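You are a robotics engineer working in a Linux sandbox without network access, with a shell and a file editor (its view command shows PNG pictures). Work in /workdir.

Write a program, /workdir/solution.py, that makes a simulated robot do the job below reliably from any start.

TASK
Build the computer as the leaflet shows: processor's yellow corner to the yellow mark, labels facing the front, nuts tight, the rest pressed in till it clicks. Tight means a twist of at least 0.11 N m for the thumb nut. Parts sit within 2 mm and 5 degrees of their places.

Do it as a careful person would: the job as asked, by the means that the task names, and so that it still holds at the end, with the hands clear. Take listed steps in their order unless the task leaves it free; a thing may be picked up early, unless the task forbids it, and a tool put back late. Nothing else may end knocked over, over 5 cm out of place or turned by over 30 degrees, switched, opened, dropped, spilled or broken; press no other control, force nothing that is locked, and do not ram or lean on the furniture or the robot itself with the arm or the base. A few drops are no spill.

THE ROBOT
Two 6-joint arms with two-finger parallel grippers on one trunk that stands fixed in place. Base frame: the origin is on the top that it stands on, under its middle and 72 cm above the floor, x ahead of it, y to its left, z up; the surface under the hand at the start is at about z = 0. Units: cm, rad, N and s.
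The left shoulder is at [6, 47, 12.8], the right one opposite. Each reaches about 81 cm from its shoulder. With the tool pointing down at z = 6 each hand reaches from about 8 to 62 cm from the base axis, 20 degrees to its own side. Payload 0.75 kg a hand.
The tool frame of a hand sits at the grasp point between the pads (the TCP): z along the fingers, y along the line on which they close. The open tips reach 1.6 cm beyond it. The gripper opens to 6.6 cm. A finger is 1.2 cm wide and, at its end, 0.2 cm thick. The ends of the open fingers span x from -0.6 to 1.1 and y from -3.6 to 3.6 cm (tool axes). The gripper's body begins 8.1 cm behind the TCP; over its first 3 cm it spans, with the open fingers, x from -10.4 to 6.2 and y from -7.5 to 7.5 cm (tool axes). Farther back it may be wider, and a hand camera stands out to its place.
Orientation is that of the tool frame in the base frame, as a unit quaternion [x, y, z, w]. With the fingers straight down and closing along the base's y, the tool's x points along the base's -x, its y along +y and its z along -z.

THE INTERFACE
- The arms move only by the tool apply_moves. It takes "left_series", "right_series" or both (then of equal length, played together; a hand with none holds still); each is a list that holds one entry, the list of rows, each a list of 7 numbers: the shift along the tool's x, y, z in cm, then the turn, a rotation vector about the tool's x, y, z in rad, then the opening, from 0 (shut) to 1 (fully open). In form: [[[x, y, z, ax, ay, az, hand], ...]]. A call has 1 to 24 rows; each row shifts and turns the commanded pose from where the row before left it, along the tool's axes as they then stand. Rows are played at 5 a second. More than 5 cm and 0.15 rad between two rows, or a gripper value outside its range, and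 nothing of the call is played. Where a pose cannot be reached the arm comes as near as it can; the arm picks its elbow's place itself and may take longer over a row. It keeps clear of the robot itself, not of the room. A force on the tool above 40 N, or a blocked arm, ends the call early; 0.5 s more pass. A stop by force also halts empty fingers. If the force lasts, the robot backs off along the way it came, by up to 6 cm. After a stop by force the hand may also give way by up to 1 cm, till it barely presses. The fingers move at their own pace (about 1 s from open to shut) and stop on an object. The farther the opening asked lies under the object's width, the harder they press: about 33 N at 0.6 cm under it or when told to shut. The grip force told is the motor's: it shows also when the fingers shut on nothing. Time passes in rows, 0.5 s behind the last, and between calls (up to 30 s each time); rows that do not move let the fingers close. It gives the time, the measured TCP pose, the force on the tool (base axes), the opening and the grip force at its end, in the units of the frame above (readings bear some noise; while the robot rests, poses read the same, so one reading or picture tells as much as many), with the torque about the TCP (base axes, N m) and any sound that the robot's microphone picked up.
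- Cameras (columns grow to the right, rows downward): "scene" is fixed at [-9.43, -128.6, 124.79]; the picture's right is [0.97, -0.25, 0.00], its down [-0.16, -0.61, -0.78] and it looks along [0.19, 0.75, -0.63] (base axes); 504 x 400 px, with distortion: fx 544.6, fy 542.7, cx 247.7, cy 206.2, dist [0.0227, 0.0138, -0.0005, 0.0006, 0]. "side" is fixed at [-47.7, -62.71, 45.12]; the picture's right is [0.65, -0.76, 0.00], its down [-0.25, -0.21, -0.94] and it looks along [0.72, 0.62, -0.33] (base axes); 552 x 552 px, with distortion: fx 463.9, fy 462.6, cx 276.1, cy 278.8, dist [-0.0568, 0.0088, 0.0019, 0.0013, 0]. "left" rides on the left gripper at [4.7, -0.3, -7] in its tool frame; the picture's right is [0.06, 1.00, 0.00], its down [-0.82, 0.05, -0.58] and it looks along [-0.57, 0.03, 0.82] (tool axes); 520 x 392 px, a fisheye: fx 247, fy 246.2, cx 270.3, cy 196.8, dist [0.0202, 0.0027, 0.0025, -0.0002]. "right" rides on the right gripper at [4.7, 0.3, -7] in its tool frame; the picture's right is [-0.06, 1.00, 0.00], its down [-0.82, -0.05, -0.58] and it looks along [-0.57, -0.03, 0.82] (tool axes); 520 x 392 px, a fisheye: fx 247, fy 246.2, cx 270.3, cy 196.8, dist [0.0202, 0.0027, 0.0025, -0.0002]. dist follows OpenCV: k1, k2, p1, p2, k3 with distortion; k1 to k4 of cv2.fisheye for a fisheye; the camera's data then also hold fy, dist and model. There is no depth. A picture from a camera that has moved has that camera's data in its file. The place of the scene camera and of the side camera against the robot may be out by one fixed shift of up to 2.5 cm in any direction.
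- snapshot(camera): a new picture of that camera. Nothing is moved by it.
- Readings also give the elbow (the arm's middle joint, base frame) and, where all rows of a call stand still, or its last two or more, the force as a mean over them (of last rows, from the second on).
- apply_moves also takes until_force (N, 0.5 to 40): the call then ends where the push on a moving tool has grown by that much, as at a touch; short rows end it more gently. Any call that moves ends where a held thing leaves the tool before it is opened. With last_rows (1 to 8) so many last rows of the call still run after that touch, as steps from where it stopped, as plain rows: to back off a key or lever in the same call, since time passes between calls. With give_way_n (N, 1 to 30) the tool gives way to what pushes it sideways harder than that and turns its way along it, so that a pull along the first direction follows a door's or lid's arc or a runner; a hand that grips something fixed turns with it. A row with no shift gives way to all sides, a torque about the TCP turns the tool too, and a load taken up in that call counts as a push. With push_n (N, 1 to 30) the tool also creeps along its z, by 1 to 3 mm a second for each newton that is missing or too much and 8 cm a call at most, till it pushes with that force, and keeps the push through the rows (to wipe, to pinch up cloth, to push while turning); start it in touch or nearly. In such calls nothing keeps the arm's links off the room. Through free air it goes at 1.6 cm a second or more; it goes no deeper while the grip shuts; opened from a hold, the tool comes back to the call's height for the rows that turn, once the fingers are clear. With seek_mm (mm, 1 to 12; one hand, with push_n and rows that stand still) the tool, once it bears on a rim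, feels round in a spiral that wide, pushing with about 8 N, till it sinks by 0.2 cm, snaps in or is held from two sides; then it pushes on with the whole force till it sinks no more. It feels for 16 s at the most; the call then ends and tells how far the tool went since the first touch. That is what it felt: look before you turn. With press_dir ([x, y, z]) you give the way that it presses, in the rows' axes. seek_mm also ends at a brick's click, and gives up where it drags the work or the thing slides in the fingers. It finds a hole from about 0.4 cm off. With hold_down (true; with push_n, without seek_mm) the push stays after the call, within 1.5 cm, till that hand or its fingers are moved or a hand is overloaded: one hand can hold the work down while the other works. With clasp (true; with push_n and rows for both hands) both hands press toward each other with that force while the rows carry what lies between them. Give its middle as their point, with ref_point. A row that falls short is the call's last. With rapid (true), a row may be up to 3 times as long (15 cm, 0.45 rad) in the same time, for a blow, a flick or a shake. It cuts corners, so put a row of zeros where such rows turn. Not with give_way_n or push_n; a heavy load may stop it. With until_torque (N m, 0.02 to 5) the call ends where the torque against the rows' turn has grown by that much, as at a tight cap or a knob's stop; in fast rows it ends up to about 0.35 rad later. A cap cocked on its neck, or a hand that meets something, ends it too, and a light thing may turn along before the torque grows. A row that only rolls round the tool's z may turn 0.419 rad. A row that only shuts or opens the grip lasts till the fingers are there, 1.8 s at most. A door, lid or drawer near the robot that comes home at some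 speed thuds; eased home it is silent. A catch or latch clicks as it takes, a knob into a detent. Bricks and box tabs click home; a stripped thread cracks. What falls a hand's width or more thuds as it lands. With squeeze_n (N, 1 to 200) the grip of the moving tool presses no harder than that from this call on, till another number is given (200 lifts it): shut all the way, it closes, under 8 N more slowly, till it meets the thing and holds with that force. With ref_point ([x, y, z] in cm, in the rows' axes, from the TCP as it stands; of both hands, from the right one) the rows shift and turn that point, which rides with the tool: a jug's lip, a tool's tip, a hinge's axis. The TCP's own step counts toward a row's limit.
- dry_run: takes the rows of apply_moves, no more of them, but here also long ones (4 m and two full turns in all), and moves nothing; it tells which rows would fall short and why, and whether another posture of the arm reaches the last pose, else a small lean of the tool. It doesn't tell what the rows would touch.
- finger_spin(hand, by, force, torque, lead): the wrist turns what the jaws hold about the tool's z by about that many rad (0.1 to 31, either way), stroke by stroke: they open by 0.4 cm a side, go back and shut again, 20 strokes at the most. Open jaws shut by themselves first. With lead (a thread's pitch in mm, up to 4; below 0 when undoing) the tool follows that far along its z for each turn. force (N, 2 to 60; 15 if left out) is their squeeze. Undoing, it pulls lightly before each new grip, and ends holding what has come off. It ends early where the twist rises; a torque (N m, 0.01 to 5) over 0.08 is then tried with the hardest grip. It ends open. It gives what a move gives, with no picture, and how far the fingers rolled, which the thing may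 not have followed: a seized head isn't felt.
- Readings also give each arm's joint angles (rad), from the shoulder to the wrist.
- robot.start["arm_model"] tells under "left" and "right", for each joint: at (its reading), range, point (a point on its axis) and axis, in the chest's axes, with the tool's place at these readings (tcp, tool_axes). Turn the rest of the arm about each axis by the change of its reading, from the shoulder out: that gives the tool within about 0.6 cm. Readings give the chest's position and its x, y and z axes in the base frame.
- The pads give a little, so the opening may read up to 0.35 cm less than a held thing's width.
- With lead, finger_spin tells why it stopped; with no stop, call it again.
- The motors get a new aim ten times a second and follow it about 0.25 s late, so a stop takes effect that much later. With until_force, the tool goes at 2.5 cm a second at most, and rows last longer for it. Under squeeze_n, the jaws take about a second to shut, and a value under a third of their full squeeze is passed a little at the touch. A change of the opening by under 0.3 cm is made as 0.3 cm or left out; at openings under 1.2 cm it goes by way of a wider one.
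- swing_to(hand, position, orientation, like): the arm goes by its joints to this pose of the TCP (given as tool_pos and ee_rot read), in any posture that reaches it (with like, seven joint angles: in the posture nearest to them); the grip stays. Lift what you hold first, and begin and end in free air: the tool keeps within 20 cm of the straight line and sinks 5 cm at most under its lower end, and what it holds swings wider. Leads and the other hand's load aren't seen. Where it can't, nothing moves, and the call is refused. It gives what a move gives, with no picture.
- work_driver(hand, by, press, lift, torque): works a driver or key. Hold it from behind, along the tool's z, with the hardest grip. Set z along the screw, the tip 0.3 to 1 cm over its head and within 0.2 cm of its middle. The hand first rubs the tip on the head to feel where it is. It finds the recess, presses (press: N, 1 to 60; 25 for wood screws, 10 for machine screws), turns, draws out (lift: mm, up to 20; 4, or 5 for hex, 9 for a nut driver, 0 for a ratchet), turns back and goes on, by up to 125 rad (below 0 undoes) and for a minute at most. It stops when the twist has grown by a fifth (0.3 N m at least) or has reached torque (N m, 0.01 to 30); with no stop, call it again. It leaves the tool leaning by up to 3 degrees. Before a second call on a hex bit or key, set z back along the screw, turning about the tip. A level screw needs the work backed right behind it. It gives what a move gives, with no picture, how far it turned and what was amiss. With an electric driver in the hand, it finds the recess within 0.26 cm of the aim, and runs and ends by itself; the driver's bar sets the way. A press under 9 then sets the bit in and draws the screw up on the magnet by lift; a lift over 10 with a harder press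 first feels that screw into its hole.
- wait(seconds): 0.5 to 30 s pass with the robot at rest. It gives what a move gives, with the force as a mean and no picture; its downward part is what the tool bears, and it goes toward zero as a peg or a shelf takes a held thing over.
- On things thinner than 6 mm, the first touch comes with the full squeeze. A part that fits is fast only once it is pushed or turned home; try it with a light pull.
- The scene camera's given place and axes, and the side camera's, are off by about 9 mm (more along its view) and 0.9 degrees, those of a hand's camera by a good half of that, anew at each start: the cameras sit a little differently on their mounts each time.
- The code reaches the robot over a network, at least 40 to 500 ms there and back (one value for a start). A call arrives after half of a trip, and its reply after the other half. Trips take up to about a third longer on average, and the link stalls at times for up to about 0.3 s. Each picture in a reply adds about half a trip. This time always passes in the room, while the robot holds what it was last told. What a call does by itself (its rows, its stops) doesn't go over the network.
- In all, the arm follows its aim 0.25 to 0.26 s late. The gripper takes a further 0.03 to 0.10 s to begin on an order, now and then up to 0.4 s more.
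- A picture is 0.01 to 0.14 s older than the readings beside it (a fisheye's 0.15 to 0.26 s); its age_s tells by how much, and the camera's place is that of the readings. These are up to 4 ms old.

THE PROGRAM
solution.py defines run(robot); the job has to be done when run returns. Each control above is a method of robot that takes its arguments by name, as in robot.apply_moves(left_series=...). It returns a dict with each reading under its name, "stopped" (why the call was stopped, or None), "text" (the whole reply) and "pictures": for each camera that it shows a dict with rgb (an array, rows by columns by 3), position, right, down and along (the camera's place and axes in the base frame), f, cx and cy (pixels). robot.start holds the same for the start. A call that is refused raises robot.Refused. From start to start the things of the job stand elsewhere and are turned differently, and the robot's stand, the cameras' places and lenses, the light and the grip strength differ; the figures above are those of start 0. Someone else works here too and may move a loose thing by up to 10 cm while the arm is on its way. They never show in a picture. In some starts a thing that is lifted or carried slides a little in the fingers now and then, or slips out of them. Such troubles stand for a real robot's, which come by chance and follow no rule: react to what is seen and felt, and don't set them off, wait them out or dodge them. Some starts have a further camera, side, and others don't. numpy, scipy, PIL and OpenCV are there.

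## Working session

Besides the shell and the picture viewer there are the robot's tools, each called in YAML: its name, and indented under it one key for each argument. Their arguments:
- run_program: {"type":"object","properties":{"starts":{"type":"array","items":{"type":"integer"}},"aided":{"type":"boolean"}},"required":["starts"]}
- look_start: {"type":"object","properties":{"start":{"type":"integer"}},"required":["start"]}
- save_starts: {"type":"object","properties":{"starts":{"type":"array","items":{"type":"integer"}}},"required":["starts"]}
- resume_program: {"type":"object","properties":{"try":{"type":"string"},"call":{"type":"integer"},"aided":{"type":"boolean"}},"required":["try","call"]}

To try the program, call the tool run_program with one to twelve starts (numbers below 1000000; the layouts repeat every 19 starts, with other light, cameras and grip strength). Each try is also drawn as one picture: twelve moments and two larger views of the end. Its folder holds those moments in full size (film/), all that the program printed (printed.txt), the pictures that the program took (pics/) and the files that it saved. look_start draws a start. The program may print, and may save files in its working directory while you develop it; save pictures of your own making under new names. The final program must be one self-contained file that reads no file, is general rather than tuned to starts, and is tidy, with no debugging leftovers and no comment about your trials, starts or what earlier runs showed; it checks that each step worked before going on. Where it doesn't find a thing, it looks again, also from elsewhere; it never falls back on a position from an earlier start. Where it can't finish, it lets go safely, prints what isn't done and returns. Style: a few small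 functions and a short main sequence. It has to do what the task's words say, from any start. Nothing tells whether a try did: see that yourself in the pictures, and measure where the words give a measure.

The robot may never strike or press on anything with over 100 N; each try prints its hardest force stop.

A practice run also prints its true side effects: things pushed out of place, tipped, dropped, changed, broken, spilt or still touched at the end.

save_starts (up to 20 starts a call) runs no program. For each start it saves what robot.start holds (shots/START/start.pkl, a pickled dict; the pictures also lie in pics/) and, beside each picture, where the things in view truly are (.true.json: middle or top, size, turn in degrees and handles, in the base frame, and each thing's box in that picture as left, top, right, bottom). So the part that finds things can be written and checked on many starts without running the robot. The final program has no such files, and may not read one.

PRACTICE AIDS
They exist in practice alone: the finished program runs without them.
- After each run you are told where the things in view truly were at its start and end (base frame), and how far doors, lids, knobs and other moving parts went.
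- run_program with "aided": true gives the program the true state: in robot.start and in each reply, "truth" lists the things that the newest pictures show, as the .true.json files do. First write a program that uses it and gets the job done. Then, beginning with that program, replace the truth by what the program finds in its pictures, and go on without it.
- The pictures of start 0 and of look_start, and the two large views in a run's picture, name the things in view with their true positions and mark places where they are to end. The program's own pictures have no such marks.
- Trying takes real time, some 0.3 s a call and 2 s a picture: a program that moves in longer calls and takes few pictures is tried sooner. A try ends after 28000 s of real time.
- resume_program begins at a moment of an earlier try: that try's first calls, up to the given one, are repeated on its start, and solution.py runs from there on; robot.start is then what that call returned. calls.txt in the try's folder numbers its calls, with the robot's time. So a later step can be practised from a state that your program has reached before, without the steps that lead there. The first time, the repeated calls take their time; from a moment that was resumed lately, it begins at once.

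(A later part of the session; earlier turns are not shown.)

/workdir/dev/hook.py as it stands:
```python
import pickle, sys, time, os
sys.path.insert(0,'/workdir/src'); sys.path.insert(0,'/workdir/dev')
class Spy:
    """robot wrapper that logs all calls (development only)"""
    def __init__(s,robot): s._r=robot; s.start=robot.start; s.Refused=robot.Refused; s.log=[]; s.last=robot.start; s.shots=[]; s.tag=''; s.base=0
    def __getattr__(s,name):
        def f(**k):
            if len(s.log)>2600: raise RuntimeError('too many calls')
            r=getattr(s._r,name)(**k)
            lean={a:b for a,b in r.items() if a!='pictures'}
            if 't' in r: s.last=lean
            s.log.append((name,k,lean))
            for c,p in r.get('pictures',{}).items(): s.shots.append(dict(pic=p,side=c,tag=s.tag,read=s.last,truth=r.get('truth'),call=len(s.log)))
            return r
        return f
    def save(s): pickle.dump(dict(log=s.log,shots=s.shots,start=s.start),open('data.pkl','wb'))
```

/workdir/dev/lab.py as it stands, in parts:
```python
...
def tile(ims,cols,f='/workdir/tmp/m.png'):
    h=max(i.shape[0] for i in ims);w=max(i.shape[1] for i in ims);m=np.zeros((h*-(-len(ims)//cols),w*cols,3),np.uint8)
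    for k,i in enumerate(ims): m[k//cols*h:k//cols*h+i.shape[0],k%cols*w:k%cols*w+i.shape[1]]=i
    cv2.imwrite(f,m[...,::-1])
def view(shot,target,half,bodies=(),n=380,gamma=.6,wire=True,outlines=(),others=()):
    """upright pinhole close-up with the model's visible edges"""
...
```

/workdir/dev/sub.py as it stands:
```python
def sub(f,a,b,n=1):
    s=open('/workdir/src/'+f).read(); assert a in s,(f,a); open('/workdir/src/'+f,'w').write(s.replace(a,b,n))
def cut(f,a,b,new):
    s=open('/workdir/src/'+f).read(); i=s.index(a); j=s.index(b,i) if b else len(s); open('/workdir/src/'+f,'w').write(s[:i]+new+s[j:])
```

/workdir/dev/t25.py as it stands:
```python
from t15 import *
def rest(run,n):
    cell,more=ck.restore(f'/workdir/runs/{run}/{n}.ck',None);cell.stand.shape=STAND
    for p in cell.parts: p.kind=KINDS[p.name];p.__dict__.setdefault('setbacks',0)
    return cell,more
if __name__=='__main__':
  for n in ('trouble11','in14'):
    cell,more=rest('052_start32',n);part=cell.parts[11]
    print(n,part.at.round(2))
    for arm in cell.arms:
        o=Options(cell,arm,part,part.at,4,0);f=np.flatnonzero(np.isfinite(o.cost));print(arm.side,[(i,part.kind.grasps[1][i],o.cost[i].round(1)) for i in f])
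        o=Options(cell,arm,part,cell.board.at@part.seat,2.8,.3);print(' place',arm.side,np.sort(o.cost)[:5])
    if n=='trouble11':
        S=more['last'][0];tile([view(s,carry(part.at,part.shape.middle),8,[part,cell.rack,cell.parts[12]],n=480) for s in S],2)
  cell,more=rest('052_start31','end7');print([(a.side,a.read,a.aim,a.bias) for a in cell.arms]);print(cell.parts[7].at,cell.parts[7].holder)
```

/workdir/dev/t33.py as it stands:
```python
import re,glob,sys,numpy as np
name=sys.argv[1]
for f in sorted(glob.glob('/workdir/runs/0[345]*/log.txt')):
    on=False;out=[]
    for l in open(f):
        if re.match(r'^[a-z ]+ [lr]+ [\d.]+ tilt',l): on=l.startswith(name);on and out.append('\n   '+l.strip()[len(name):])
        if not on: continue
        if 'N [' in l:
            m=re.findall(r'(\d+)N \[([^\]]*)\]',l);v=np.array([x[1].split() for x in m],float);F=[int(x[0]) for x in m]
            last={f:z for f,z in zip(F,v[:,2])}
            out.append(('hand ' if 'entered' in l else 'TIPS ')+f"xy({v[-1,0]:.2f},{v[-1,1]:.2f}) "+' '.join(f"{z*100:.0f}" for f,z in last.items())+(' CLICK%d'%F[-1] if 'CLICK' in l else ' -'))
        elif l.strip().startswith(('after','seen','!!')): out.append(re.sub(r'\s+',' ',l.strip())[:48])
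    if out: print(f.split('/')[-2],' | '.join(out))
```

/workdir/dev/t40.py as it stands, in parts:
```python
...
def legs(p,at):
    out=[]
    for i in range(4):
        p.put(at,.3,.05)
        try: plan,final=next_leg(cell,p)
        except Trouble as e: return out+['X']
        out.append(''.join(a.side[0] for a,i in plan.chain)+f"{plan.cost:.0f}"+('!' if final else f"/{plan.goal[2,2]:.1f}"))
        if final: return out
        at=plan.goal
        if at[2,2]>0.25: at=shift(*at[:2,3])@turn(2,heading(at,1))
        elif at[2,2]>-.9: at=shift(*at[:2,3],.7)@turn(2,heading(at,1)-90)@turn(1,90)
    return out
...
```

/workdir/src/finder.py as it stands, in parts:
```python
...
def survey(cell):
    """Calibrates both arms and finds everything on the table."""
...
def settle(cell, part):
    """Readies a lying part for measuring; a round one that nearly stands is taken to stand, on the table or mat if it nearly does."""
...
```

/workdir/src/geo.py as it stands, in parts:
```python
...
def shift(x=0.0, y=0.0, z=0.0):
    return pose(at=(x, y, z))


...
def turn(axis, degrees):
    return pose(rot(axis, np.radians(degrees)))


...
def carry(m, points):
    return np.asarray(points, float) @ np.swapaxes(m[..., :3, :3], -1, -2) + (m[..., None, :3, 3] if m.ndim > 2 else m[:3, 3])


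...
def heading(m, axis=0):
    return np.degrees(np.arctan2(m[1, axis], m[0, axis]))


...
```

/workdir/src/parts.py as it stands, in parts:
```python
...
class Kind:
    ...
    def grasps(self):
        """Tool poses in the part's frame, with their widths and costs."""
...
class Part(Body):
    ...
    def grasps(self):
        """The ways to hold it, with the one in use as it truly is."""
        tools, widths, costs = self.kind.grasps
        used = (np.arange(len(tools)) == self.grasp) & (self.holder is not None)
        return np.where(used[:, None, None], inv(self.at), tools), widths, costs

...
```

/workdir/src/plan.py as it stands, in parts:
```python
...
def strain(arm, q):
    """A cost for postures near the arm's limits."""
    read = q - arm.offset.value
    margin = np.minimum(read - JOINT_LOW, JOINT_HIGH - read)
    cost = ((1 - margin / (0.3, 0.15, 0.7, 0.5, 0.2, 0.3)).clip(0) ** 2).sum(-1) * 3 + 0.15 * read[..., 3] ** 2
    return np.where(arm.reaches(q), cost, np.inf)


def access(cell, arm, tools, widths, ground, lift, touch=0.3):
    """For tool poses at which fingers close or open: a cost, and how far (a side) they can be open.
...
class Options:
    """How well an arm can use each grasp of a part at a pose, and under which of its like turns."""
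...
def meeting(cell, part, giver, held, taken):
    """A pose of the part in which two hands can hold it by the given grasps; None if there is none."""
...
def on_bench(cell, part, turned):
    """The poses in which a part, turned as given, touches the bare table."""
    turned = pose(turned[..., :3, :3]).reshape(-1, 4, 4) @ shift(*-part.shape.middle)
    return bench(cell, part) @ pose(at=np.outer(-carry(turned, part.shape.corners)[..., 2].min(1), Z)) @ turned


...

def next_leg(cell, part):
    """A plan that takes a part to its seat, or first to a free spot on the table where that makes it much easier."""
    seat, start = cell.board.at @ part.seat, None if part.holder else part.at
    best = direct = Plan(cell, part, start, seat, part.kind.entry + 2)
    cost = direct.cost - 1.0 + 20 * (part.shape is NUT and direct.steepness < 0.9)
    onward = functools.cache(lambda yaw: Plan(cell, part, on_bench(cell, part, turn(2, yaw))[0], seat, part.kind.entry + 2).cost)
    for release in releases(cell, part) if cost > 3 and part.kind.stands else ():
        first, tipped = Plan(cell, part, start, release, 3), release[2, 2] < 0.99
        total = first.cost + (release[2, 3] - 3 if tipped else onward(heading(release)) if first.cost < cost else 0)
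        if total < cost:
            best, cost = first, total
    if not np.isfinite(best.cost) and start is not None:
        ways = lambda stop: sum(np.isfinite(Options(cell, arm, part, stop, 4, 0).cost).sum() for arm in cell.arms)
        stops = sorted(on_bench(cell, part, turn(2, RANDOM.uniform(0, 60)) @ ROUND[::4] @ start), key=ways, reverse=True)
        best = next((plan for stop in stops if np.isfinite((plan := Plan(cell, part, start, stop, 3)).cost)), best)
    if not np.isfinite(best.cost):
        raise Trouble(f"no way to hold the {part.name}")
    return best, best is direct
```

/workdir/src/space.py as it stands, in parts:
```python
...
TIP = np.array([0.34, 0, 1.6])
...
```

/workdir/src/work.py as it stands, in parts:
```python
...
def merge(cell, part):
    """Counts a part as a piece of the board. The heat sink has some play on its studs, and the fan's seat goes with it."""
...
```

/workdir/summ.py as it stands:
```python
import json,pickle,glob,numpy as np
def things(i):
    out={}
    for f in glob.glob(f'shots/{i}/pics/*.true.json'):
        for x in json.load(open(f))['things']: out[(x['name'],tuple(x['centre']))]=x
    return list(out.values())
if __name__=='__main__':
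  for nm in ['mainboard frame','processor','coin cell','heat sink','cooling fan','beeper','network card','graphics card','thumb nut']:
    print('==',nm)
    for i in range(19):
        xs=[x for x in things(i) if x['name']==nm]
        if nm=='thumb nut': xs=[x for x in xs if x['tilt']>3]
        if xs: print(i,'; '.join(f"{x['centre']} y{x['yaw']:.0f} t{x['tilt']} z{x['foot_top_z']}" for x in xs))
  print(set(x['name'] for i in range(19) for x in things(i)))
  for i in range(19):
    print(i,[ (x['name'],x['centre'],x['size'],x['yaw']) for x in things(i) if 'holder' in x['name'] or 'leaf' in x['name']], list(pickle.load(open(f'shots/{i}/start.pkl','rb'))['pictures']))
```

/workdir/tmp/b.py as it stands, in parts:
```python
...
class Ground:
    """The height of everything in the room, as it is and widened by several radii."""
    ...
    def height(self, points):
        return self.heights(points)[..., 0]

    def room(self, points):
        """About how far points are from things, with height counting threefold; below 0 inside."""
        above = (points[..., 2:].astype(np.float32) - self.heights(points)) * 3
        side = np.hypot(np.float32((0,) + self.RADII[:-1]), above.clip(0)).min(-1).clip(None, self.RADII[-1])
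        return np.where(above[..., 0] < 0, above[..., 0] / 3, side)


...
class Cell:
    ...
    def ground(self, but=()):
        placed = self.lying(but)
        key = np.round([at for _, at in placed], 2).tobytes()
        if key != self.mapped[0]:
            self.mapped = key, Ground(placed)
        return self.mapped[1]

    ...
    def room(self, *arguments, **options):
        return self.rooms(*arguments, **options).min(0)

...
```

```bash
cd /workdir/dev; sed -i "s#0\[345\]\*#0[5-9]*#" t33.py; python t33.py "memory stick" 2>&1 | cut -c1-330
```

```text
051_start28 
    l 0.0 tilt 0 | hand xy(-0.11,-0.01) 66 56 56 55 55 54 54 49 - | after [-0.27 0.05 0.46 -0.34 0.66 0.16] | TIPS xy(-0.19,0.11) 23 -87 - | seen [ 2.45 -1.21 94.44] | !! no way to hold the memory stick [None, None] | seen [ 2.41 -1.4 96.55] | !! no way to hold the memory stick [None, None] | seen [ 2.45 -1.47 97.32] | !! no way
052_start30 
    l 0.0 tilt 0 | hand xy(-0.07,-0.03) 109 73 59 12 CLICK12 | 
    l 0.4 tilt 0 | hand xy(-0.04,0.01) 100 68 61 54 41 41 40 -22 CLICK28
052_start32 
    l 0.0 tilt 0 | hand xy(-0.06,-0.03) 94 85 43 38 37 32 17 2 - | after [-0.03 -0.11 0.19 -1.5 -0.02 0.33] | TIPS xy(0.03,-0.05) 37 37 36 36 34 33 3 CLICK24 | 
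    l 0.4 tilt 0 | hand xy(-0.02,-0.00) 94 57 33 2 CLICK12 | !! no way to hold the network card [None, None] | !! no way to hold the network card [None, None] | !! no way to hold the network card [None, None] | !! no way to hold the network card [None, None] | !! no way to hold the network card [None, None]
053_start37 
    l 0.0 tilt 0 | hand xy(0.02,0.08) 89 87 49 16 CLICK12 | 
    l 0.5 tilt 0 | hand xy(-0.03,-0.01) 81 58 41 33 -6 CLICK16
053_start47 
    l 0.0 tilt 0 | hand xy(-0.01,-0.06) 86 77 53 34 33 32 31 28 - | after [ 0.03 -0.08 0.3 -0.07 -0.31 -0.05] | !! the memory stick did not go in ['', '']
054_start52 
    l 0.0 tilt 0 | hand xy(-0.04,-0.04) 99 77 45 41 6 CLICK16 | 
    l 0.5 tilt 0 | hand xy(-0.03,0.02) 77 47 37 30 -5 CLICK16
054_start54 
    l 0.1 tilt 0 | hand xy(0.01,0.02) 102 70 55 46 40 38 37 35 - | after [ 0.03 0.02 0.36 0.14 -0.01 0.03] | !! the memory stick did not go in ['', ''] | 
    l 0.0 tilt 0 | hand xy(-0.04,-0.01) 97 65 51 41 5 CLICK16 | 
    l 0.6 tilt 0 | hand xy(-0.08,0.01) 87 48 34 31 25 24 23 -39 CLICK28
054_start55 
    l 0.0 tilt 0 | hand xy(0.03,0.03) 102 62 40 37 29 29 29 28 - | after [ 0.03 0.02 0.26 -0.08 -0.2 -0.16] | !! the memory stick did not go in ['', ''] | 
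    l 0.0 tilt 0 | hand xy(-0.06,-0.01) 109 46 45 42 41 41 40 40 - | after [-0.26 -0.21 0.53 -0.75 2.74 -0.63] | !! the memory stick did not go in ['', ''] | 
    l 0.0 tilt 3 | hand xy(0.04,-0.01) 94 58 53 48 48 48 48 47 - | after [ 0.08 0.03 0.44 0.05 -1.49 -0.17] | TIPS xy(0.04,0.02) 46 45 46 46 46 45 45 45 45 - | seen [0.25 0.54 5.89] | TIPS xy(0.11,0.07) 47 47 47 47 47 47 47 46 46 - | seen [0.14 0.51 0.55] | 
    l 0.0 tilt 0 | hand xy(-0.03,-0.00) 102 75 54 52 13 CLICK16 | 
    l 0.4 tilt 0 | !! the left hand was held up ['', ''] | 
    l 0.4 tilt 0 | !! the left hand was held up ['', ''] | !! no way to hold the memory stick ['', ''] | !! no way to hold the memory stick ['', ''] | !! no way to hold the memory stick ['', '']
054_start57 
    l 0.1 tilt 0 | hand xy(0.03,0.00) 108 103 68 39 -5 CLICK16 | 
    l 0.7 tilt 10 | hand xy(-0.03,0.02) 97 83 52 35 33 27 26 -16 CLICK28 | !! no way to hold the network card ['', '']
055_start65 
    l 0.0 tilt 0 | hand xy(-0.02,-0.06) 122 86 66 52 52 50 8 CLICK24 | 
    l 0.4 tilt 0 | hand xy(-0.05,-0.01) 108 100 67 58 13 CLICK16
055_start70 
    l 0.0 tilt 0 | hand xy(0.04,0.05) 74 46 27 27 -5 CLICK16 | 
    l 0.4 tilt 0 | hand xy(-0.03,0.00) 97 62 47 41 31 30 30 28 -40 CLICK32 | !! no way to hold the network card ['', '']
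055_start74 
    l 0.0 tilt 0 | !! the memory stick has slid in the fingers ['', | 
    l 0.3 tilt 15 | hand xy(-0.04,-0.07) 73 47 45 37 -1 CLICK16 | !! the memory stick was not found ['', ''] | !! the memory stick was not found ['', ''] | !! the memory stick was not found ['', ''] | !! the memory stick was not found ['', ''] | !! the memory stick was not found ['', ''] | !! the network card was not found ['', 
057_start93 
    l 0.0 tilt 0 | hand xy(0.04,-0.02) 96 71 52 47 47 46 1 CLICK24 | 
    l 0.4 tilt 0 | hand xy(-0.03,0.03) 95 53 46 43 -5 CLICK16
059_start63 
    l 0.0 tilt 0 | hand xy(-0.06,0.04) 104 95 55 40 0 CLICK16 | 
    l 0.4 tilt 0 | hand xy(0.04,0.06) 112 64 39 9 CLICK12
059_start77 
    l 0.0 tilt 0 | hand xy(0.00,0.01) 95 92 54 47 37 36 32 -14 CLICK28 | 
    l 0.4 tilt 0 | hand xy(-0.01,-0.05) 111 93 67 60 57 18 CLICK20
059_start79 
    l 0.0 tilt 0 | hand xy(0.03,0.00) 106 69 56 19 CLICK12 | 
    l 0.5 tilt 0 | hand xy(-0.05,-0.06) 105 99 69 52 40 40 39 0 CLICK28
059_start80 
    l 0.3 tilt 10 | hand xy(-0.01,-0.09) 92 64 48 44 4 CLICK16 | 
    l 0.8 tilt 10 | hand xy(0.02,-0.03) 103 77 41 -4 CLICK12
060_start81 
    l 0.0 tilt 0 | hand xy(-0.02,-0.00) 128 78 47 37 -4 CLICK16 | 
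    l 0.4 tilt 0 | hand xy(-0.07,0.00) 85 54 37 24 23 -10 CLICK20
060_start83 
    l 0.0 tilt 0 | hand xy(0.01,0.05) 101 83 44 45 7 CLICK16 | 
    l 0.4 tilt 0 | hand xy(0.04,0.05) 90 89 41 41 24 24 -17 CLICK24
060_start84 
    l 0.0 tilt 0 | hand xy(0.07,0.01) 136 113 48 47 43 35 24 23 18 - | after [ 0.1 0.08 0.22 -0.02 -0.27 0.28] | seen [0.22 0.44 2.05] | TIPS xy(0.57,0.27) 45 44 42 36 2 CLICK16 | 
    l 0.4 tilt 0 | hand xy(-0.02,-0.06) 112 56 47 45 43 39 -3 CLICK24
060_start85 
    l 0.0 tilt 0 | hand xy(0.02,0.01) 99 84 51 47 45 43 33 6 4 - | after [-0. 0.02 0.32 -0.68 0.66 0.13] | seen [0.15 0.43 1.54] | TIPS xy(-0.09,-0.03) 45 44 43 43 39 36 32 31 2 CLICK32 | 
    l 0.4 tilt 0 | hand xy(-0.02,-0.00) 45 31 -14 CLICK8 | !! no way to hold the network card ['', '']
```

```bash
cd /workdir/dev; cat t15.py | head -20; sed -n 1,60p lab.py; cat > t42.py <<'EOF'
from t25 import *
cell,more=rest('060_start85','trouble11');part=cell.parts[11]
print(part.at.round(2),cell.leaflet.at.round(2),cell.board.at[:3,3])
T,W,C=part.kind.grasps
for arm in cell.arms:
    tools=part.at@T;q=arm.ik(tools);down=tools[:,2,2]<0.1
    st=np.max([strain(arm,q),strain(arm,arm.ik(shift(z=4)@tools)),strain(arm,arm.ik(tools@shift(z=-3)))],0)
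    for i in np.flatnonzero(down&(tools[:,2,2]<-.5)):
        rooms=[cell.room(arm,q[i][None],cell.ground([part]),min(W[i]+2*g,6.6),[],loaded=False)[0] if np.isfinite(q[i]).all() else np.nan for g in (.45,.2,-.1)]
        if np.isfinite(q[i]).all() and max(rooms)>-1.5: print(arm.side,i,W[i],carry(T[i],TIP).round(1),tools[i,:3,2].round(2),'st',st[i].round(1),q[i].round(2),np.round(rooms,2))
S=more['last'][0];tile([view(s,carry(part.at,part.shape.middle),9,[part,cell.board,cell.leaflet],n=480) for s in S],2)
EOF
python t42.py | cut -c1-200
```

```text
from lab import *
from work import *
import ck
np.set_printoptions(linewidth=250,suppress=True,precision=2)
def shots_of(cell,D,a,b):
    out=[]
    for s in D['shots']:
        if a<s['call']<=b:
            for x in cell.arms: x.take(s['read'])
            out.append(Shot(s['side'],{x.side:Stance(x) for x in cell.arms}).expose(s['pic']))
    return out
def calls(run): return {l.split()[0]:int(l.split()[1]) for l in open(f'/workdir/runs/{run}/ck.txt')}
if __name__=='__main__':
  flip=shift(z=1.21)@DOWN
  for run in('042_start5','044_start20','044_start21','046_start22','046_start23','042_start6'):
    cell,_=ck.restore(f'/workdir/runs/{run}/survey.ck',None);D=pickle.load(open(f'/workdir/runs/{run}/data.pkl','rb'));a=calls(run)['survey'];part=cell.parts[0]
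    S=shots_of(cell,D,a,a+(10 if run!='042_start6' else 70))
    if run=='042_start6':
        c2,_=ck.restore(f'/workdir/runs/{run}/trouble0b.ck',None);part.put(c2.parts[0].at,.3,.05)
    refine(cell,S[:6],part);print(run,part.at[:3,2])
"""offline tools: load logged shots as Shot objects, overlays, geometry refinement"""
import sys;sys.path.insert(0,'/workdir/dev')
from hook import *
from space import *
import os
CAL3=dict(left=([-0.82,-0.05,-0.13,2.7,0.42,0.],[0.24,-0.07,0.28,*np.radians([0.24,0.34,-0.16])]),right=([-1.17,0.14,-0.39,1.08,2.39,-0.71],[0.2,-0.07,-0.18,*np.radians([-0.28,0.94,-1.14])]))
def arms_of(start,cal=None):
    class F: pass
    F.start=start;A={s:Arm(F,s) for s in('left','right')}
    if cal=='3':
        if os.path.exists('/workdir/dev/cal3.pkl'):
            c=pickle.load(open('/workdir/dev/cal3.pkl','rb'))
            for s,a in A.items(): a.offset.value,a.mount,a.mount_error.value,a.footing.value=(list(c[s])+[np.zeros(6)])[:4]
        else:
            for s,a in A.items(): a.offset.value=np.radians(CAL3[s][0])*a.signs;a.mount_error.value=np.array(CAL3[s][1])
    return A
def load(d,A=None,cal='3'):
    D=pickle.load(open('/workdir/'+d+'/data.pkl','rb'));A=A or arms_of(D['start'],cal);S=[]
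    for s in D['shots']:
        for a in A.values(): a.take(s['read'])
        t=Shot(s['side'],{k:Stance(a) for k,a in A.items()}).expose(s['pic']);t.tag=s['tag'];t.truth=s.get('truth');S.append(t)
    return A,S,D
def tile(ims,cols,f='/workdir/tmp/m.png'):
    h=max(i.shape[0] for i in ims);w=max(i.shape[1] for i in ims);m=np.zeros((h*-(-len(ims)//cols),w*cols,3),np.uint8)
    for k,i in enumerate(ims): m[k//cols*h:k//cols*h+i.shape[0],k%cols*w:k%cols*w+i.shape[1]]=i
    cv2.imwrite(f,m[...,::-1])
def view(shot,target,half,bodies=(),n=380,gamma=.6,wire=True,outlines=(),others=()):
    """upright pinhole close-up with the model's visible edges"""
    C=shot.camera()[0];target=np.array(target,float);d=target-C[:3,3];r=np.linalg.norm(d);d/=r;u=unit(np.cross(d,Z+[1e-3,0,0]));v=np.cross(d,u)
    i,j=np.meshgrid(*[np.linspace(-half,half,n)]*2);P=target+i[...,None]*u+j[...,None]*v
    im=cv2.remap(shot.rgb,shot.lens.project(carry(inv(C),P)),None,cv2.INTER_CUBIC);im=np.ascontiguousarray((255*(np.clip(im,0,255)/255.)**gamma).astype(np.uint8))
    def dots(W,col,rad=0):
        q=W-C[:3,3];ok=q@d>.1;q=q[ok];xy=(np.c_[q@u,q@v]*r/(q@d)[:,None]+half)/(2*half)*(n-1)
        for x,y in np.round(xy).astype(int):
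            if 0<=x<n and 0<=y<n: cv2.circle(im,(int(x),int(y)),rad,col,-1)
    if wire:
        placed=[(b.shape,b.place(shot)[0]) for b in [*bodies,*others] if getattr(b,'base',0) is not None]
        for b in bodies:
            if getattr(b,'base',0) is None: continue
            W=[]
            for s in b.shape.solids:
                for (p,q),nn in s.edges:
                    if nn[0]@nn[1]<.9: W.append(np.linspace(p,q,int(np.linalg.norm(p-q)/(half*2/n*5))+2))
            W=carry(b.place(shot)[0],np.concatenate(W));q=W-C[:3,3];far=np.linalg.norm(q,axis=1)
            dots(W[trace(placed,C[:3,3],q/far[:,None])[0]>far-.03],(255,0,255))
    for o in outlines:
        if o.shot is shot:
            f=o.measure(3);p,a=o.in_camera();ok=np.isfinite(f)
            dots(carry(C,p[~ok]),(255,0,0),1);dots(carry(C,(p+a*f[:,None]*np.linalg.norm(p,axis=1)[:,None]/shot.lens.focus)[ok]),(0,255,255),1)
    cv2.putText(im,f"az{np.degrees(np.arctan2(-d[1],-d[0])):.0f} el{np.degrees(np.arcsin(-d[2])):.0f} r{r:.0f}",(2,12),0,.45,(255,255,0),1);return im
def best(S,target,n,elmax=90,dmax=30,bodies=()):
    c=[]
    for s in S:
        C=s.camera()[0];d=np.array(target)-C[:3,3];r=np.linalg.norm(d)
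        if r<dmax and s.lens.inside(s.lens.project(carry(inv(C),target)),35) and np.degrees(np.arcsin(-d[2]/r))<elmax and trace(staged(s,bodies),C[:3,3],d[None]/r)[0][0]>r-1: c.append((s,d/r,r))
    if not c: return []
    V=np.array([x[1] for x in c]);w=1/np.array([x[2] for x in c])**2;sel=[int(np.argmax(w))]
    while len(sel)<min(n,len(c)): sel.append(int(np.argmax(np.min(np.linalg.norm(V[:,None]-V[sel],axis=-1),1)*w)))
    return [c[i][0] for i in sel]
def refine(body,outlines,reach,sig=.15):
[[-0.02 -0.    1.   44.48]
 [-0.97 -0.26 -0.02  6.12]
 [ 0.26 -0.97  0.    1.07]
 [ 0.    0.    0.    1.  ]] [[ 1.    0.03 -0.   53.49]
 [-0.03  1.   -0.    2.99]
 [ 0.    0.    1.    0.03]
 [ 0.    0.    0.    1.  ]] [34.11  4.36 -0.02]
left 526 4.86 [-2.4  0.3  3.2] [ 0.    0.09 -1.  ] st 1.8 [-0.77  0.99  0.67  0.06  1.54  0.82] [-1.83 -1.83 -1.4 ]
left 553 4.86 [-2.4  0.3  3.2] [ 0.    0.09 -1.  ] st 1.3 [-0.77  0.96  0.73  0.07  1.51 -2.32] [-2.21 -1.75 -1.29]
```

View /workdir/tmp/m.png

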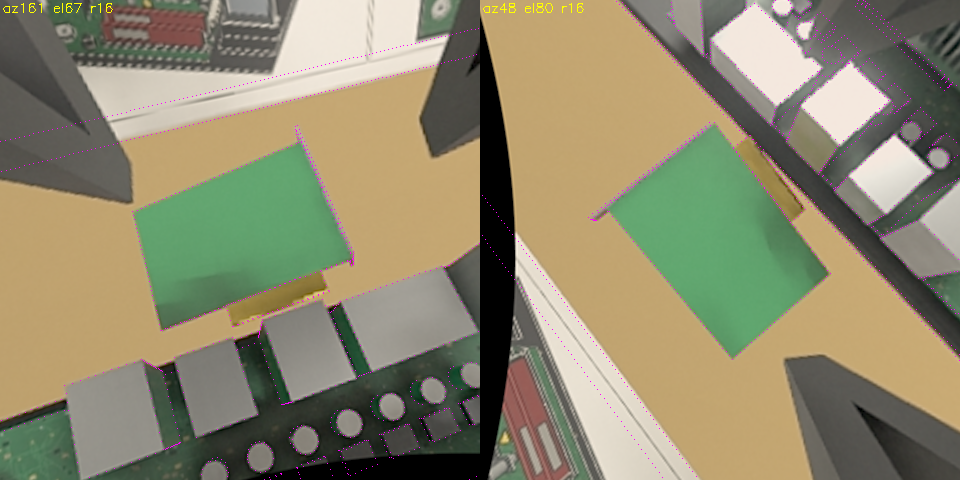

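```bash
cd /workdir; ls tmp/lay*; ls runs/*/survey.ck | tr '\n' ' '; grep -l "lay" dev/t*.py; cat dev/t1.py | tail -15; python summ.py 2>/dev/null | cut -c1-250 | head -60
```

```text
tmp/lay0.pkl
tmp/lay11.pkl
tmp/lay14.pkl
tmp/lay16.pkl
tmp/lay17.pkl
tmp/lay5.pkl
runs/012_start14/survey.ck runs/046_start22/survey.ck runs/046_start23/survey.ck runs/050_start24/survey.ck runs/050_start25/survey.ck runs/051_start27/survey.ck runs/051_start28/survey.ck runs/052_start29/survey.ck runs/052_start30/survey.ck runs/052_start31/survey.ck runs/052_start32/survey.ck runs/053_start34/survey.ck runs/053_start37/survey.ck runs/053_start47/survey.ck runs/053_start49/survey.ck runs/054_start52/survey.ck runs/054_start54/survey.ck runs/054_start55/survey.ck runs/054_start57/survey.ck runs/055_start63/survey.ck runs/055_start65/survey.ck runs/055_start70/survey.ck runs/055_start74/survey.ck runs/057_start76/survey.ck runs/057_start77/survey.ck runs/057_start78/survey.ck runs/057_start93/survey.ck runs/058_start76/survey.ck runs/058_start77/survey.ck runs/058_start78/survey.ck runs/059_start63/survey.ck runs/059_start77/survey.ck runs/059_start79/survey.ck runs/059_start80/survey.ck runs/060_start81/survey.ck runs/060_start83/survey.ck runs/060_start84/survey.ck runs/060_start85/survey.ck dev/t1.py
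dev/t4.py
    return out
for run in sys.argv[1:]:
    cell,S,used,D=recell(run);0;t=time.time()
    study(cell,used,[s for s in S if s.tag=='table'])
    tr={}
    for s in S:
        for x in s.truth or []: tr[x['name'],tuple(np.round(x['centre']))]=x
    shift_=np.r_[[x['centre'] for x in tr.values() if 'mainboard' in x['name']][0][:2]-cell.board.at[:2,3],0]
    print(run,round(time.time()-t),compare(cell,tr.values()))
    pickle.dump([(b.name,b.at) for b in known(cell)],open('/workdir/tmp/lay%s.pkl'%run.split('start')[1],'wb'))
    ims=globals().get('ims',[])
    for p in cell.parts:
        if p.name in('network card','heat sink') and p.base is not None:
            c=carry(p.at,p.shape.middle);ims+=[view(s,c,7,cell.bodies[1:],250) for s in best(S,c,3 if 'card' in p.name else 2,dmax=45,bodies=[])]
tile(ims,5)
== mainboard frame
0 [28.8, 4.0, 2.5] y-90 t0 z[0.0, 5.0]
1 [33.8, 4.0, 2.5] y-90 t0 z[0.0, 5.0]
2 [33.8, 4.0, 2.5] y-90 t0 z[0.0, 5.0]
3 [33.8, 4.0, 2.5] y-90 t0 z[0.0, 5.0]
4 [33.8, 4.0, 2.5] y-90 t0 z[0.0, 5.0]
5 [33.8, 4.0, 2.5] y-90 t0 z[0.0, 5.0]
7 [33.8, 4.0, 2.5] y-90 t0 z[0.0, 5.0]
8 [33.8, 4.0, 2.5] y-90 t0 z[0.0, 5.0]
9 [33.8, 4.0, 2.5] y-90 t0 z[0.0, 5.0]
12 [33.8, 4.0, 2.5] y-90 t0 z[0.0, 5.0]
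13 [33.8, 4.0, 2.5] y-90 t0 z[0.0, 5.0]
14 [33.8, 4.0, 2.5] y-90 t0 z[0.0, 5.0]
15 [28.8, -1.0, 2.5] y-90 t0 z[0.0, 5.0]
16 [33.8, 4.0, 2.5] y-90 t0 z[0.0, 5.0]
17 [33.8, 4.0, 2.5] y-90 t0 z[0.0, 5.0]
18 [33.8, 4.0, 2.5] y-90 t0 z[0.0, 5.0]
== processor
0 [23.2, -18.5, 1.5] y-13 t0 z[1.3, 1.7]
1 [28.3, -19.8, 1.5] y-13 t0 z[1.3, 1.7]
2 [28.2, -21.1, 1.5] y-9 t0 z[1.3, 1.7]
3 [27.3, -19.5, 1.5] y-10 t0 z[1.3, 1.7]
4 [25.0, -20.4, 1.5] y-7 t0 z[1.3, 1.7]
5 [27.3, -19.5, 1.5] y-10 t0 z[1.3, 1.7]
6 [22.3, -24.5, 1.5] y-10 t0 z[1.3, 1.7]
7 [28.1, -18.5, 1.5] y-10 t0 z[1.3, 1.7]
8 [25.8, -21.4, 1.5] y-6 t0 z[1.3, 1.7]
9 [27.2, -24.0, 1.5] y-9 t0 z[1.3, 1.7]
10 [30.9, -19.4, 1.5] y-20 t0 z[1.3, 1.7]
11 [21.2, -18.5, 1.5] y-11 t0 z[1.3, 1.7]
12 [28.2, -18.7, 1.5] y-8 t0 z[1.3, 1.7]
13 [20.3, -19.3, 1.5] y-10 t0 z[1.3, 1.7]
14 [23.1, -21.8, 1.5] y-1 t0 z[1.3, 1.7]
15 [21.1, -24.5, 1.5] y-12 t0 z[1.3, 1.7]
16 [23.0, -18.1, 1.5] y-11 t0 z[1.3, 1.7]
17 [29.8, -18.5, 1.5] y-13 t0 z[1.3, 1.7]
18 [30.3, -18.3, 1.5] y-12 t0 z[1.3, 1.7]
== coin cell
0 [22.9, -23.3, 1.5] y-93 t0 z[1.3, 1.6]
1 [27.9, -24.5, 1.5] y-93 t0 z[1.3, 1.6]
2 [28.2, -25.9, 1.5] y-89 t0 z[1.3, 1.6]
3 [27.2, -24.3, 1.5] y-90 t0 z[1.3, 1.6]
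4 [25.2, -25.2, 1.5] y-87 t0 z[1.3, 1.6]
5 [27.2, -24.3, 1.5] y-90 t0 z[1.3, 1.6]
6 [22.2, -29.3, 1.5] y-90 t0 z[1.3, 1.6]
7 [28.0, -23.3, 1.5] y-90 t0 z[1.3, 1.6]
8 [26.0, -26.2, 1.5] y-86 t0 z[1.3, 1.6]
9 [27.2, -28.8, 1.5] y-89 t0 z[1.3, 1.6]
10 [29.9, -24.1, 1.5] y-100 t0 z[1.3, 1.6]
11 [21.0, -23.3, 1.5] y-91 t0 z[1.3, 1.6]
12 [28.3, -23.5, 1.5] y-88 t0 z[1.3, 1.6]
13 [20.2, -24.1, 1.5] y-90 t0 z[1.3, 1.6]
14 [23.8, -26.5, 1.5] y-81 t0 z[1.3, 1.6]
15 [20.9, -29.3, 1.5] y-92 t0 z[1.3, 1.6]
16 [22.8, -22.9, 1.5] y-91 t0 z[1.3, 1.6]
17 [29.4, -23.3, 1.5] y-93 t0 z[1.3, 1.6]
18 [30.0, -23.1, 1.5] y-92 t0 z[1.3, 1.6]
== heat sink
0 [45.1, -31.8, 1.8] y-60 t2 z[-0.1, 3.7]
1 [49.9, -27.0, 1.8] y70 t2 z[-0.1, 3.7]
```

```bash
cd /workdir/dev; cat > t43.py <<'EOF'
from t25 import *
import glob
runs={}
for f in sorted(glob.glob('/workdir/runs/0[456]*/survey.ck')): r=f.split('/')[-2];runs[int(r.split('start')[1])%19]=r
def legs(cell,p):
    out=[];at=p.at
    for i in range(4):
        p.put(at,.3,.05)
        try: plan,final=next_leg(cell,p)
        except Trouble as e: return out+['X'],99
        out.append(''.join(a.side[0] for a,i in plan.chain)+f"{plan.cost:.0f}"+('!' if final else f"/{plan.goal[2,2]:.1f}"));worst=max(plan.cost,worst if i else 0)
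        if final: return out,worst
        at=plan.goal
        if at[2,2]>0.25 and p.kind.stands: at=shift(*at[:2,3])@turn(2,heading(at,1))
    return out,50
if __name__=='__main__':
  for lay in sorted(runs)[int(sys.argv[1])::2]:
    cell,_=rest(runs[lay],'survey');res=[]
    for k,p in enumerate(cell.parts):
        if p.base is None: res.append(f'{p.name} unseen');continue
        settle(cell,p);at=p.at;o,w=legs(cell,p)
        if w>9: res.append(f"{p.name}({at[0,3]:.0f},{at[1,3]:.0f}) "+' '.join(o))
        p.put(cell.board.at@p.seat,.3,.05);merge(cell,p)
    print(lay,runs[lay],' | '.join(res),flush=True)
EOF
(python t43.py 0 > ../tmp/a.txt 2>&1 & python t43.py 1 > ../tmp/b.txt 2>&1; wait); cat ../tmp/a.txt ../tmp/b.txt | sort -n | cut -c1-260
```

```text
0 058_start76 coin cell(23,-23) r3/1.0 l12! | network card(23,39) X
1 059_start77 coin cell(28,-25) r3/1.0 l11! | network card(45,26) lrl15!
2 058_start78 beeper(12,-31) r9/0.0 r3/0.9 l0! | coin cell(29,-26) r3/1.0 l11! | network card(44,14) lrl24!
3 059_start79 coin cell(27,-25) r3/1.0 l11! | network card(29,44) lrl28!
4 059_start80 coin cell(25,-25) r3/1.0 l11! | network card(35,38) lrl15!
5 060_start81 coin cell(26,-24) r3/1.0 l11! | network card(46,44) lrl17!
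6 059_start63 coin cell(22,-29) r13! | thumb nut(25,-42) r15/1.0 r0! | network card(49,25) lrl15!
7 060_start83 coin cell(28,-24) r3/1.0 l11! | network card(20,53) lrl18!
8 060_start84 coin cell(26,-26) r3/1.0 l11! | network card(26,52) lrl16!
9 060_start85 coin cell(28,-29) r3/1.0 l11! | network card(45,6) X
10 052_start29 coin cell(30,-24) r3/1.0 l11! | network card(27,40) lrl19!
11 053_start49 beeper(18,-42) r10/0.5 l0! | coin cell(21,-24) r3/1.0 l11! | network card(31,38) l12!
12 052_start31 coin cell(29,-24) r3/1.0 l11! | network card(15,16) lrl15!
13 055_start70 coin cell(20,-24) r3/1.0 l11! | network card(26,43) X
14 054_start52 coin cell(24,-26) r2/1.0 l11!
15 053_start34 coin cell(21,-29) r13! | network card(55,22) lrl15!
16 054_start54 beeper(45,-28) r4/-0.4 l9/0.6 l0! | coin cell(23,-23) r3/1.0 l11! | network card(36,30) lrl15!
17 057_start93 coin cell(30,-24) r3/1.0 l11! | thumb nut(34,-28) r13/1.0 l0!
18 053_start37 coin cell(30,-23) r3/1.0 l11! | network card(20,28) lrl16!
```

```bash
cd /workdir; for r in 054_start57 055_start70 052_start32; do echo == $r; sed -n '/@in10/,$p' runs/$r/log.txt | grep -E "^(!!|@in|network|graphics)" | cut -c1-100 | tr '\n' '|'; echo; done; cd dev; cat > t44.py <<'EOF'
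from t43 import *
ims=[]
for lay in (0,13,3,2):
    cell,_=rest(runs[lay],'survey');p=cell.parts[11]
    for k in (*range(11),12):
        q=cell.parts[k];q.put(cell.board.at@q.seat,.3,.05);merge(cell,q)
    at=p.at;print(lay,at[:3].round(2).tolist(),legs(cell,p))
    p.put(at,.3,.05)
    g=cell.ground().maps[...,0];c=((carry(at,p.shape.middle)[:2]-Ground.CORNER)/.15).astype(int)
    im=g[c[0]-100:c[0]+100,c[1]-100:c[1]+100][::-1,::-1];ims.append(cv2.resize(cv2.applyColorMap((np.sqrt(im.clip(0,8)/8)*255).astype(np.uint8),cv2.COLORMAP_TURBO),None,fx=2,fy=2,interpolation=0)[...,::-1])
tile(ims,2)
EOF
python t44.py
```

```text
== 054_start57
@in10 1229|!! no way to hold the network card ['', '']|graphics card l 0.3 tilt 10 |@in12 1308|network card lrl 15.6 tilt 0 |!! no place to pass the network card on ['', '']|!! no way to hold the network card ['', '']|!! no way to hold the network card ['', '']|network card rl 9.5 tilt 0 |!! no place to pass the network card on ['', '']|@in13 1471|@in14 1531|
== 055_start70
@in10 1164|!! no way to hold the network card ['', '']|graphics card l 0.1 tilt 0 |@in12 1239|network card lrl 15.9 tilt 10 |@in11 1333|@in13 1390|@in14 1460|
== 052_start32
@in10 1149|!! no way to hold the network card [None, None]|!! no way to hold the network card [None, None]|!! no way to hold the network card [None, None]|!! no way to hold the network card [None, None]|!! no way to hold the network card [None, None]|graphics card l 0.1 tilt 0 |@in12 1240|@in13 1310|@in14 1378|
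0 [[0.83, 0.43, 0.34, 22.58], [-0.31, -0.15, 0.94, 38.72], [0.46, -0.89, 0.01, 2.3]] (['lrl16!'], np.float64(15.582263544651163))
13 [[0.93, 0.21, 0.31, 26.49], [-0.28, -0.13, 0.95, 42.94], [0.24, -0.97, -0.06, 1.34]] (['lrl16!'], np.float64(15.85317512630594))
3 [[-0.6, -0.17, -0.78, 29.13], [0.75, 0.21, -0.63, 43.93], [0.27, -0.96, -0.0, 1.67]] (['lrl16!'], np.float64(15.771675554380767))
2 [[-0.0, -0.0, 1.0, 44.19], [-0.96, -0.28, -0.0, 14.34], [0.28, -0.96, -0.0, 0.93]] (['lrl36!'], np.float64(35.89379000234135))
```

View /workdir/tmp/m.png

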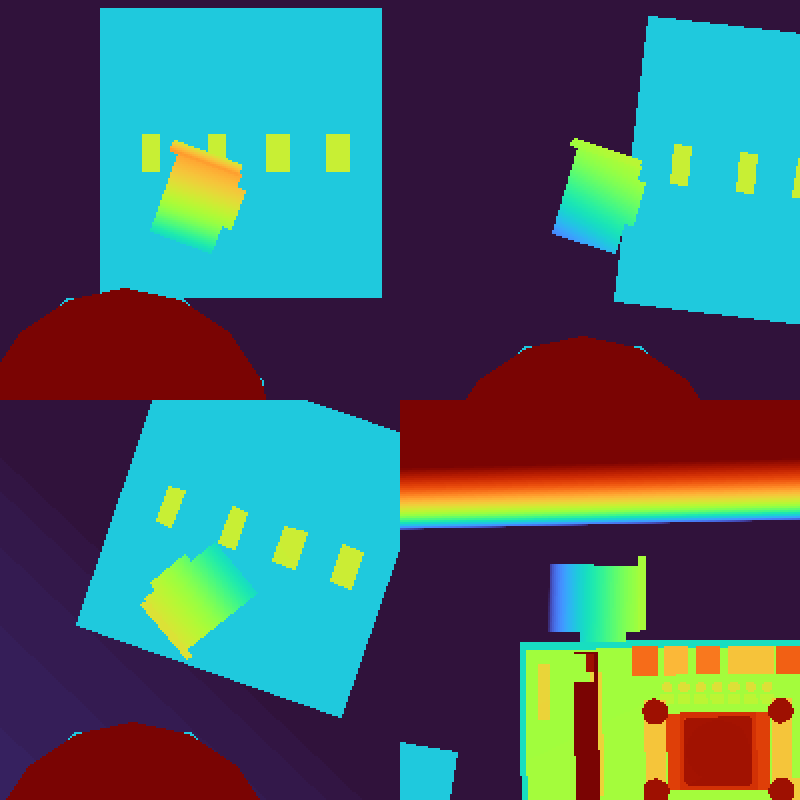

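```bash
cd /workdir; sed -n '/@in12/,/@in13/p' runs/054_start57/log.txt | cut -c1-160 | head -40; cd dev; cat > t45.py <<'EOF'
from t43 import *
for n in ('trouble11b','trouble11c','trouble11d','trouble11e'):
    cell,_=rest('054_start57',n);p=cell.parts[11]
    if not p.holder: print(n,'not held');continue
    print(n,p.holder.side,p.grasp,p.kind.grasps[1][p.grasp],carry(inv(p.at),TIP),inv(p.at)[:3,2])
    for i in range(3):
        try: plan,final=next_leg(cell,p);print('  ',[(a.side,j) for a,j in plan.chain],plan.cost,final,[sum(meeting(cell,p,g,p.grasps[0][i],p.grasps[0][j]) is not None for _ in range(10)) for (g,i),(_,j) in itertools.pairwise(plan.chain)])
        except Trouble as e: print('  ',e)
EOF
python t45.py
```

```text
@in12 1308
    merits [269, 238]
    refined ['136/188', '117/179']
network card lrl 15.6 tilt 0 
    refined ['137/188', '118/180', '215/254']
    straddle 1.51 [-0.02  0.01 -0.12]    held 229 286 [0.91 0.69 2.8 ] [ 0.19 -0.13  0.08]
    held 207 243 [-2.07  0.02  2.37] [0.02 0.07 0.81]
!! no place to pass the network card on ['', '']
@trouble11b 1353
    ## off left [ 1.32 -0.41 -0.3 ] [18.8   4.51 -8.19 -2.6   3.62 41.4 ]
    held 216 298 [-2.12 -0.01  2.45] [-0.22 -0.62  0.04]
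!! no way to hold the network card ['', '']
@trouble11c 1363
    ## off left [ 1.48 -0.22 -0.74] [20.93  9.01 -1.15 -1.13 -2.4  39.82]
    held 240 292 [-2.06 -0.01  2.42] [ 0.12 -0.16 -0.27]
!! no way to hold the network card ['', '']
@trouble11d 1372
    held 245 334 [-2.04 -0.01  2.42] [-0.   -0.28 -0.28]
network card rl 9.5 tilt 0 
!! no place to pass the network card on ['', '']
@trouble11e 1379
@end11 1379
    merits [642, 629]
    refined ['176/181', '126/144']
drive r 0.0 tilt 0 
    refined ['174/180', '129/144', '119/129']
    straddle 6.69 [-0.02 -0.07 -0.18]    carrier tray 72 0.94
    held 89 96 [ 0.01 -0.1   7.5 ] [0.28 0.04 0.33]
    ## off left [ 1.    0.55 -0.77] [16.44  9.01 -0.09 -2.31  2.89 31.1 ]
    carrier board 490 0.69
  lined 4 [-0.05 -0.02  0.05] [ 0.1  0.1 -0. ]
@over13 1453
    entered [ 0.04 -0.03  2.02]  0N [ 0.02 -0.03  1.89]    0N [ 0.01 -0.02  1.65]    0N [ 0.   -0.01  1.52]    0N [-0.01  0.    1.5 ]    4N [-0.04 -0.02  1.11] 
@let13 1471
@in13 1471
trouble11b right 226 0.16 [-2.07  0.02  2.37] [0.5  0.01 0.87]
   [('right', np.int64(226)), ('left', np.int64(38))] 9.534690617499939 True [10]
   [('right', np.int64(226)), ('left', np.int64(38))] 9.534690617499939 True [10]
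   [('right', np.int64(226)), ('left', np.int64(38))] 9.534690617499939 True [10]
trouble11c right 226 0.16 [-2.12 -0.01  2.45] [0.49 0.   0.87]
   [('right', np.int64(226)), ('left', np.int64(38))] 9.52875058644258 True [10]
   [('right', np.int64(226)), ('left', np.int64(38))] 9.52875058644258 True [10]
   [('right', np.int64(226)), ('left', np.int64(38))] 9.52875058644258 True [10]
trouble11d right 226 0.16 [-2.06 -0.01  2.42] [ 0.5  -0.    0.87]
   [('right', np.int64(226)), ('left', np.int64(38))] 9.532690948769982 True [10]
   [('right', np.int64(226)), ('left', np.int64(38))] 9.532690948769982 True [10]
   [('right', np.int64(226)), ('left', np.int64(38))] 9.532690948769982 True [10]
trouble11e right 226 0.16 [-2.04 -0.01  2.42] [ 0.5  -0.    0.87]
   [('right', np.int64(226)), ('left', np.int64(38))] 9.531641376108151 True [10]
   [('right', np.int64(226)), ('left', np.int64(38))] 9.531641376108151 True [10]
   [('right', np.int64(226)), ('left', np.int64(38))] 9.531641376108151 True [10]
```

```bash
cd /workdir/dev; cat > e.py <<'EOF'
from sub import *
sub('plan.py','''def next_leg(cell, part):''','''def pick_cost(cell, part, at):
    return min(Options(cell, arm, part, at, 4, 0).cost.min() for arm in cell.arms)


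def drag_way(cell, part):
    """An arm, a pose of its shut fingers on top of a part, and a shift that makes the part much easier to take; None if there is none."""
    ground, points, middle = cell.ground([part]), carry(part.at, part.shape.hull_points), carry(part.at, part.shape.middle)
    spot, steps = np.r_[middle[:2], cell.ground().height(middle)], np.linspace(0, 1, 15)[:, None]
    tools = shift(*spot) @ (ROUND[::2, None, None] @ SWIVELS[:4, None] @ ROUND[::2]).reshape(-1, 4, 4) @ DOWN @ shift(*-TIP)
    moves = np.concatenate([far * ROUND[:, :3, 0] for far in (3, 6, 10, 14)])
    bumps = (ground.height(points + (steps * moves[:, None])[:, :, None]) > points[:, 2] + 0.15).sum(-1)
    moves = moves[np.all(bumps <= bumps[:, :1], 1)]
    costs = np.array([pick_cost(cell, part, shift(*move) @ part.at) + 0.1 * np.linalg.norm(move) for move in moves])
    for move in moves[np.argsort(costs)[:np.sum(costs < pick_cost(cell, part, part.at) - 4)]]:
        ease = np.array([np.max([access(cell, arm, shift(*step * move) @ tools, np.zeros(len(tools)), ground, 3)[0] for step in steps[::2]], 0) for arm in cell.arms])
        if ease.min() < 9:
            side, number = np.unravel_index(ease.argmin(), ease.shape)
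            note('    drag', move, np.sort(costs)[0], ease.min(), tools[number, :3, 2])  # dbg
            return cell.arms[side], tools[number], move
    return None


def next_leg(cell, part):''')
EOF
python e.py; cat > t44.py <<'EOF'
from t43 import *
import builtins,plan
plan.note=print
for lay in sorted(runs):
    cell,_=rest(runs[lay],'survey');res=[]
    for k,p in enumerate(cell.parts):
        if p.base is None: continue
        settle(cell,p);c=pick_cost(cell,p,p.at)
        if c>3: res.append(f"{p.name[:4]} {c:.1f}")
        if c>7:
            t=time.time();w=drag_way(cell,p);res.append(str(w and (w[0].side,w[2].round(1),pick_cost(cell,p,shift(*w[2])@p.at).round(1),round(time.time()-t))))
        if k==1: res.append('(bench %.1f)'%pick_cost(cell,p,on_bench(cell,p,np.eye(4))[0]))
        p.put(cell.board.at@p.seat,.3,.05);merge(cell,p)
    print(lay,*res,flush=True)
EOF
python t44.py 2>&1 | cut -c1-220
```

```text
    drag [-0.78 -2.9   0.  ] 0.7186594241383892 0.5670887893043215 [-0.3   0.17 -0.94]
0 (bench 5.2) netw inf ('left', array([-0.8, -2.9,  0. ]), np.float64(0.4), 3)
1 (bench 5.2)
    drag [1.5 2.6 0. ] 0.3126990651540748 0.00020767758893544538 [ 0.  0. -1.]
2 (bench 5.4) netw 7.7 ('left', array([1.5, 2.6, 0. ]), np.float64(0.0), 4)
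    drag [-2.12 -2.12  0.  ] 0.791258319913541 0.5054400930536632 [-0.3   0.17 -0.94]
3 (bench 5.2) netw 11.2 ('left', array([-2.1, -2.1,  0. ]), np.float64(0.5), 4)
4 (bench 5.2)
5 (bench 5.2)
6 (bench 5.2)
7 (bench 5.2)
8 (bench 5.2)
    drag [2.59 9.66 0.  ] 1.0475204955823054 0.1829003861207325 [ 0.15 -0.09 -0.98]
9 (bench 5.3) netw inf ('left', array([2.6, 9.7, 0. ]), np.float64(0.0), 3)
10 (bench 5.2) netw 3.5
11 beep 6.5 (bench 5.2) netw 4.8
12 (bench 5.2)
    drag [5.2 3.  0. ] 0.6434641672998282 0.3295602633379648 [-0.17  0.   -0.98]
13 (bench 5.2) netw inf ('left', array([5.2, 3. , 0. ]), np.float64(0.0), 7)
14 (bench 5.2)
15 beep 3.6 (bench 5.2) heat 3.3
16 (bench 5.2)
17 (bench 5.2)
18 (bench 5.2)
```

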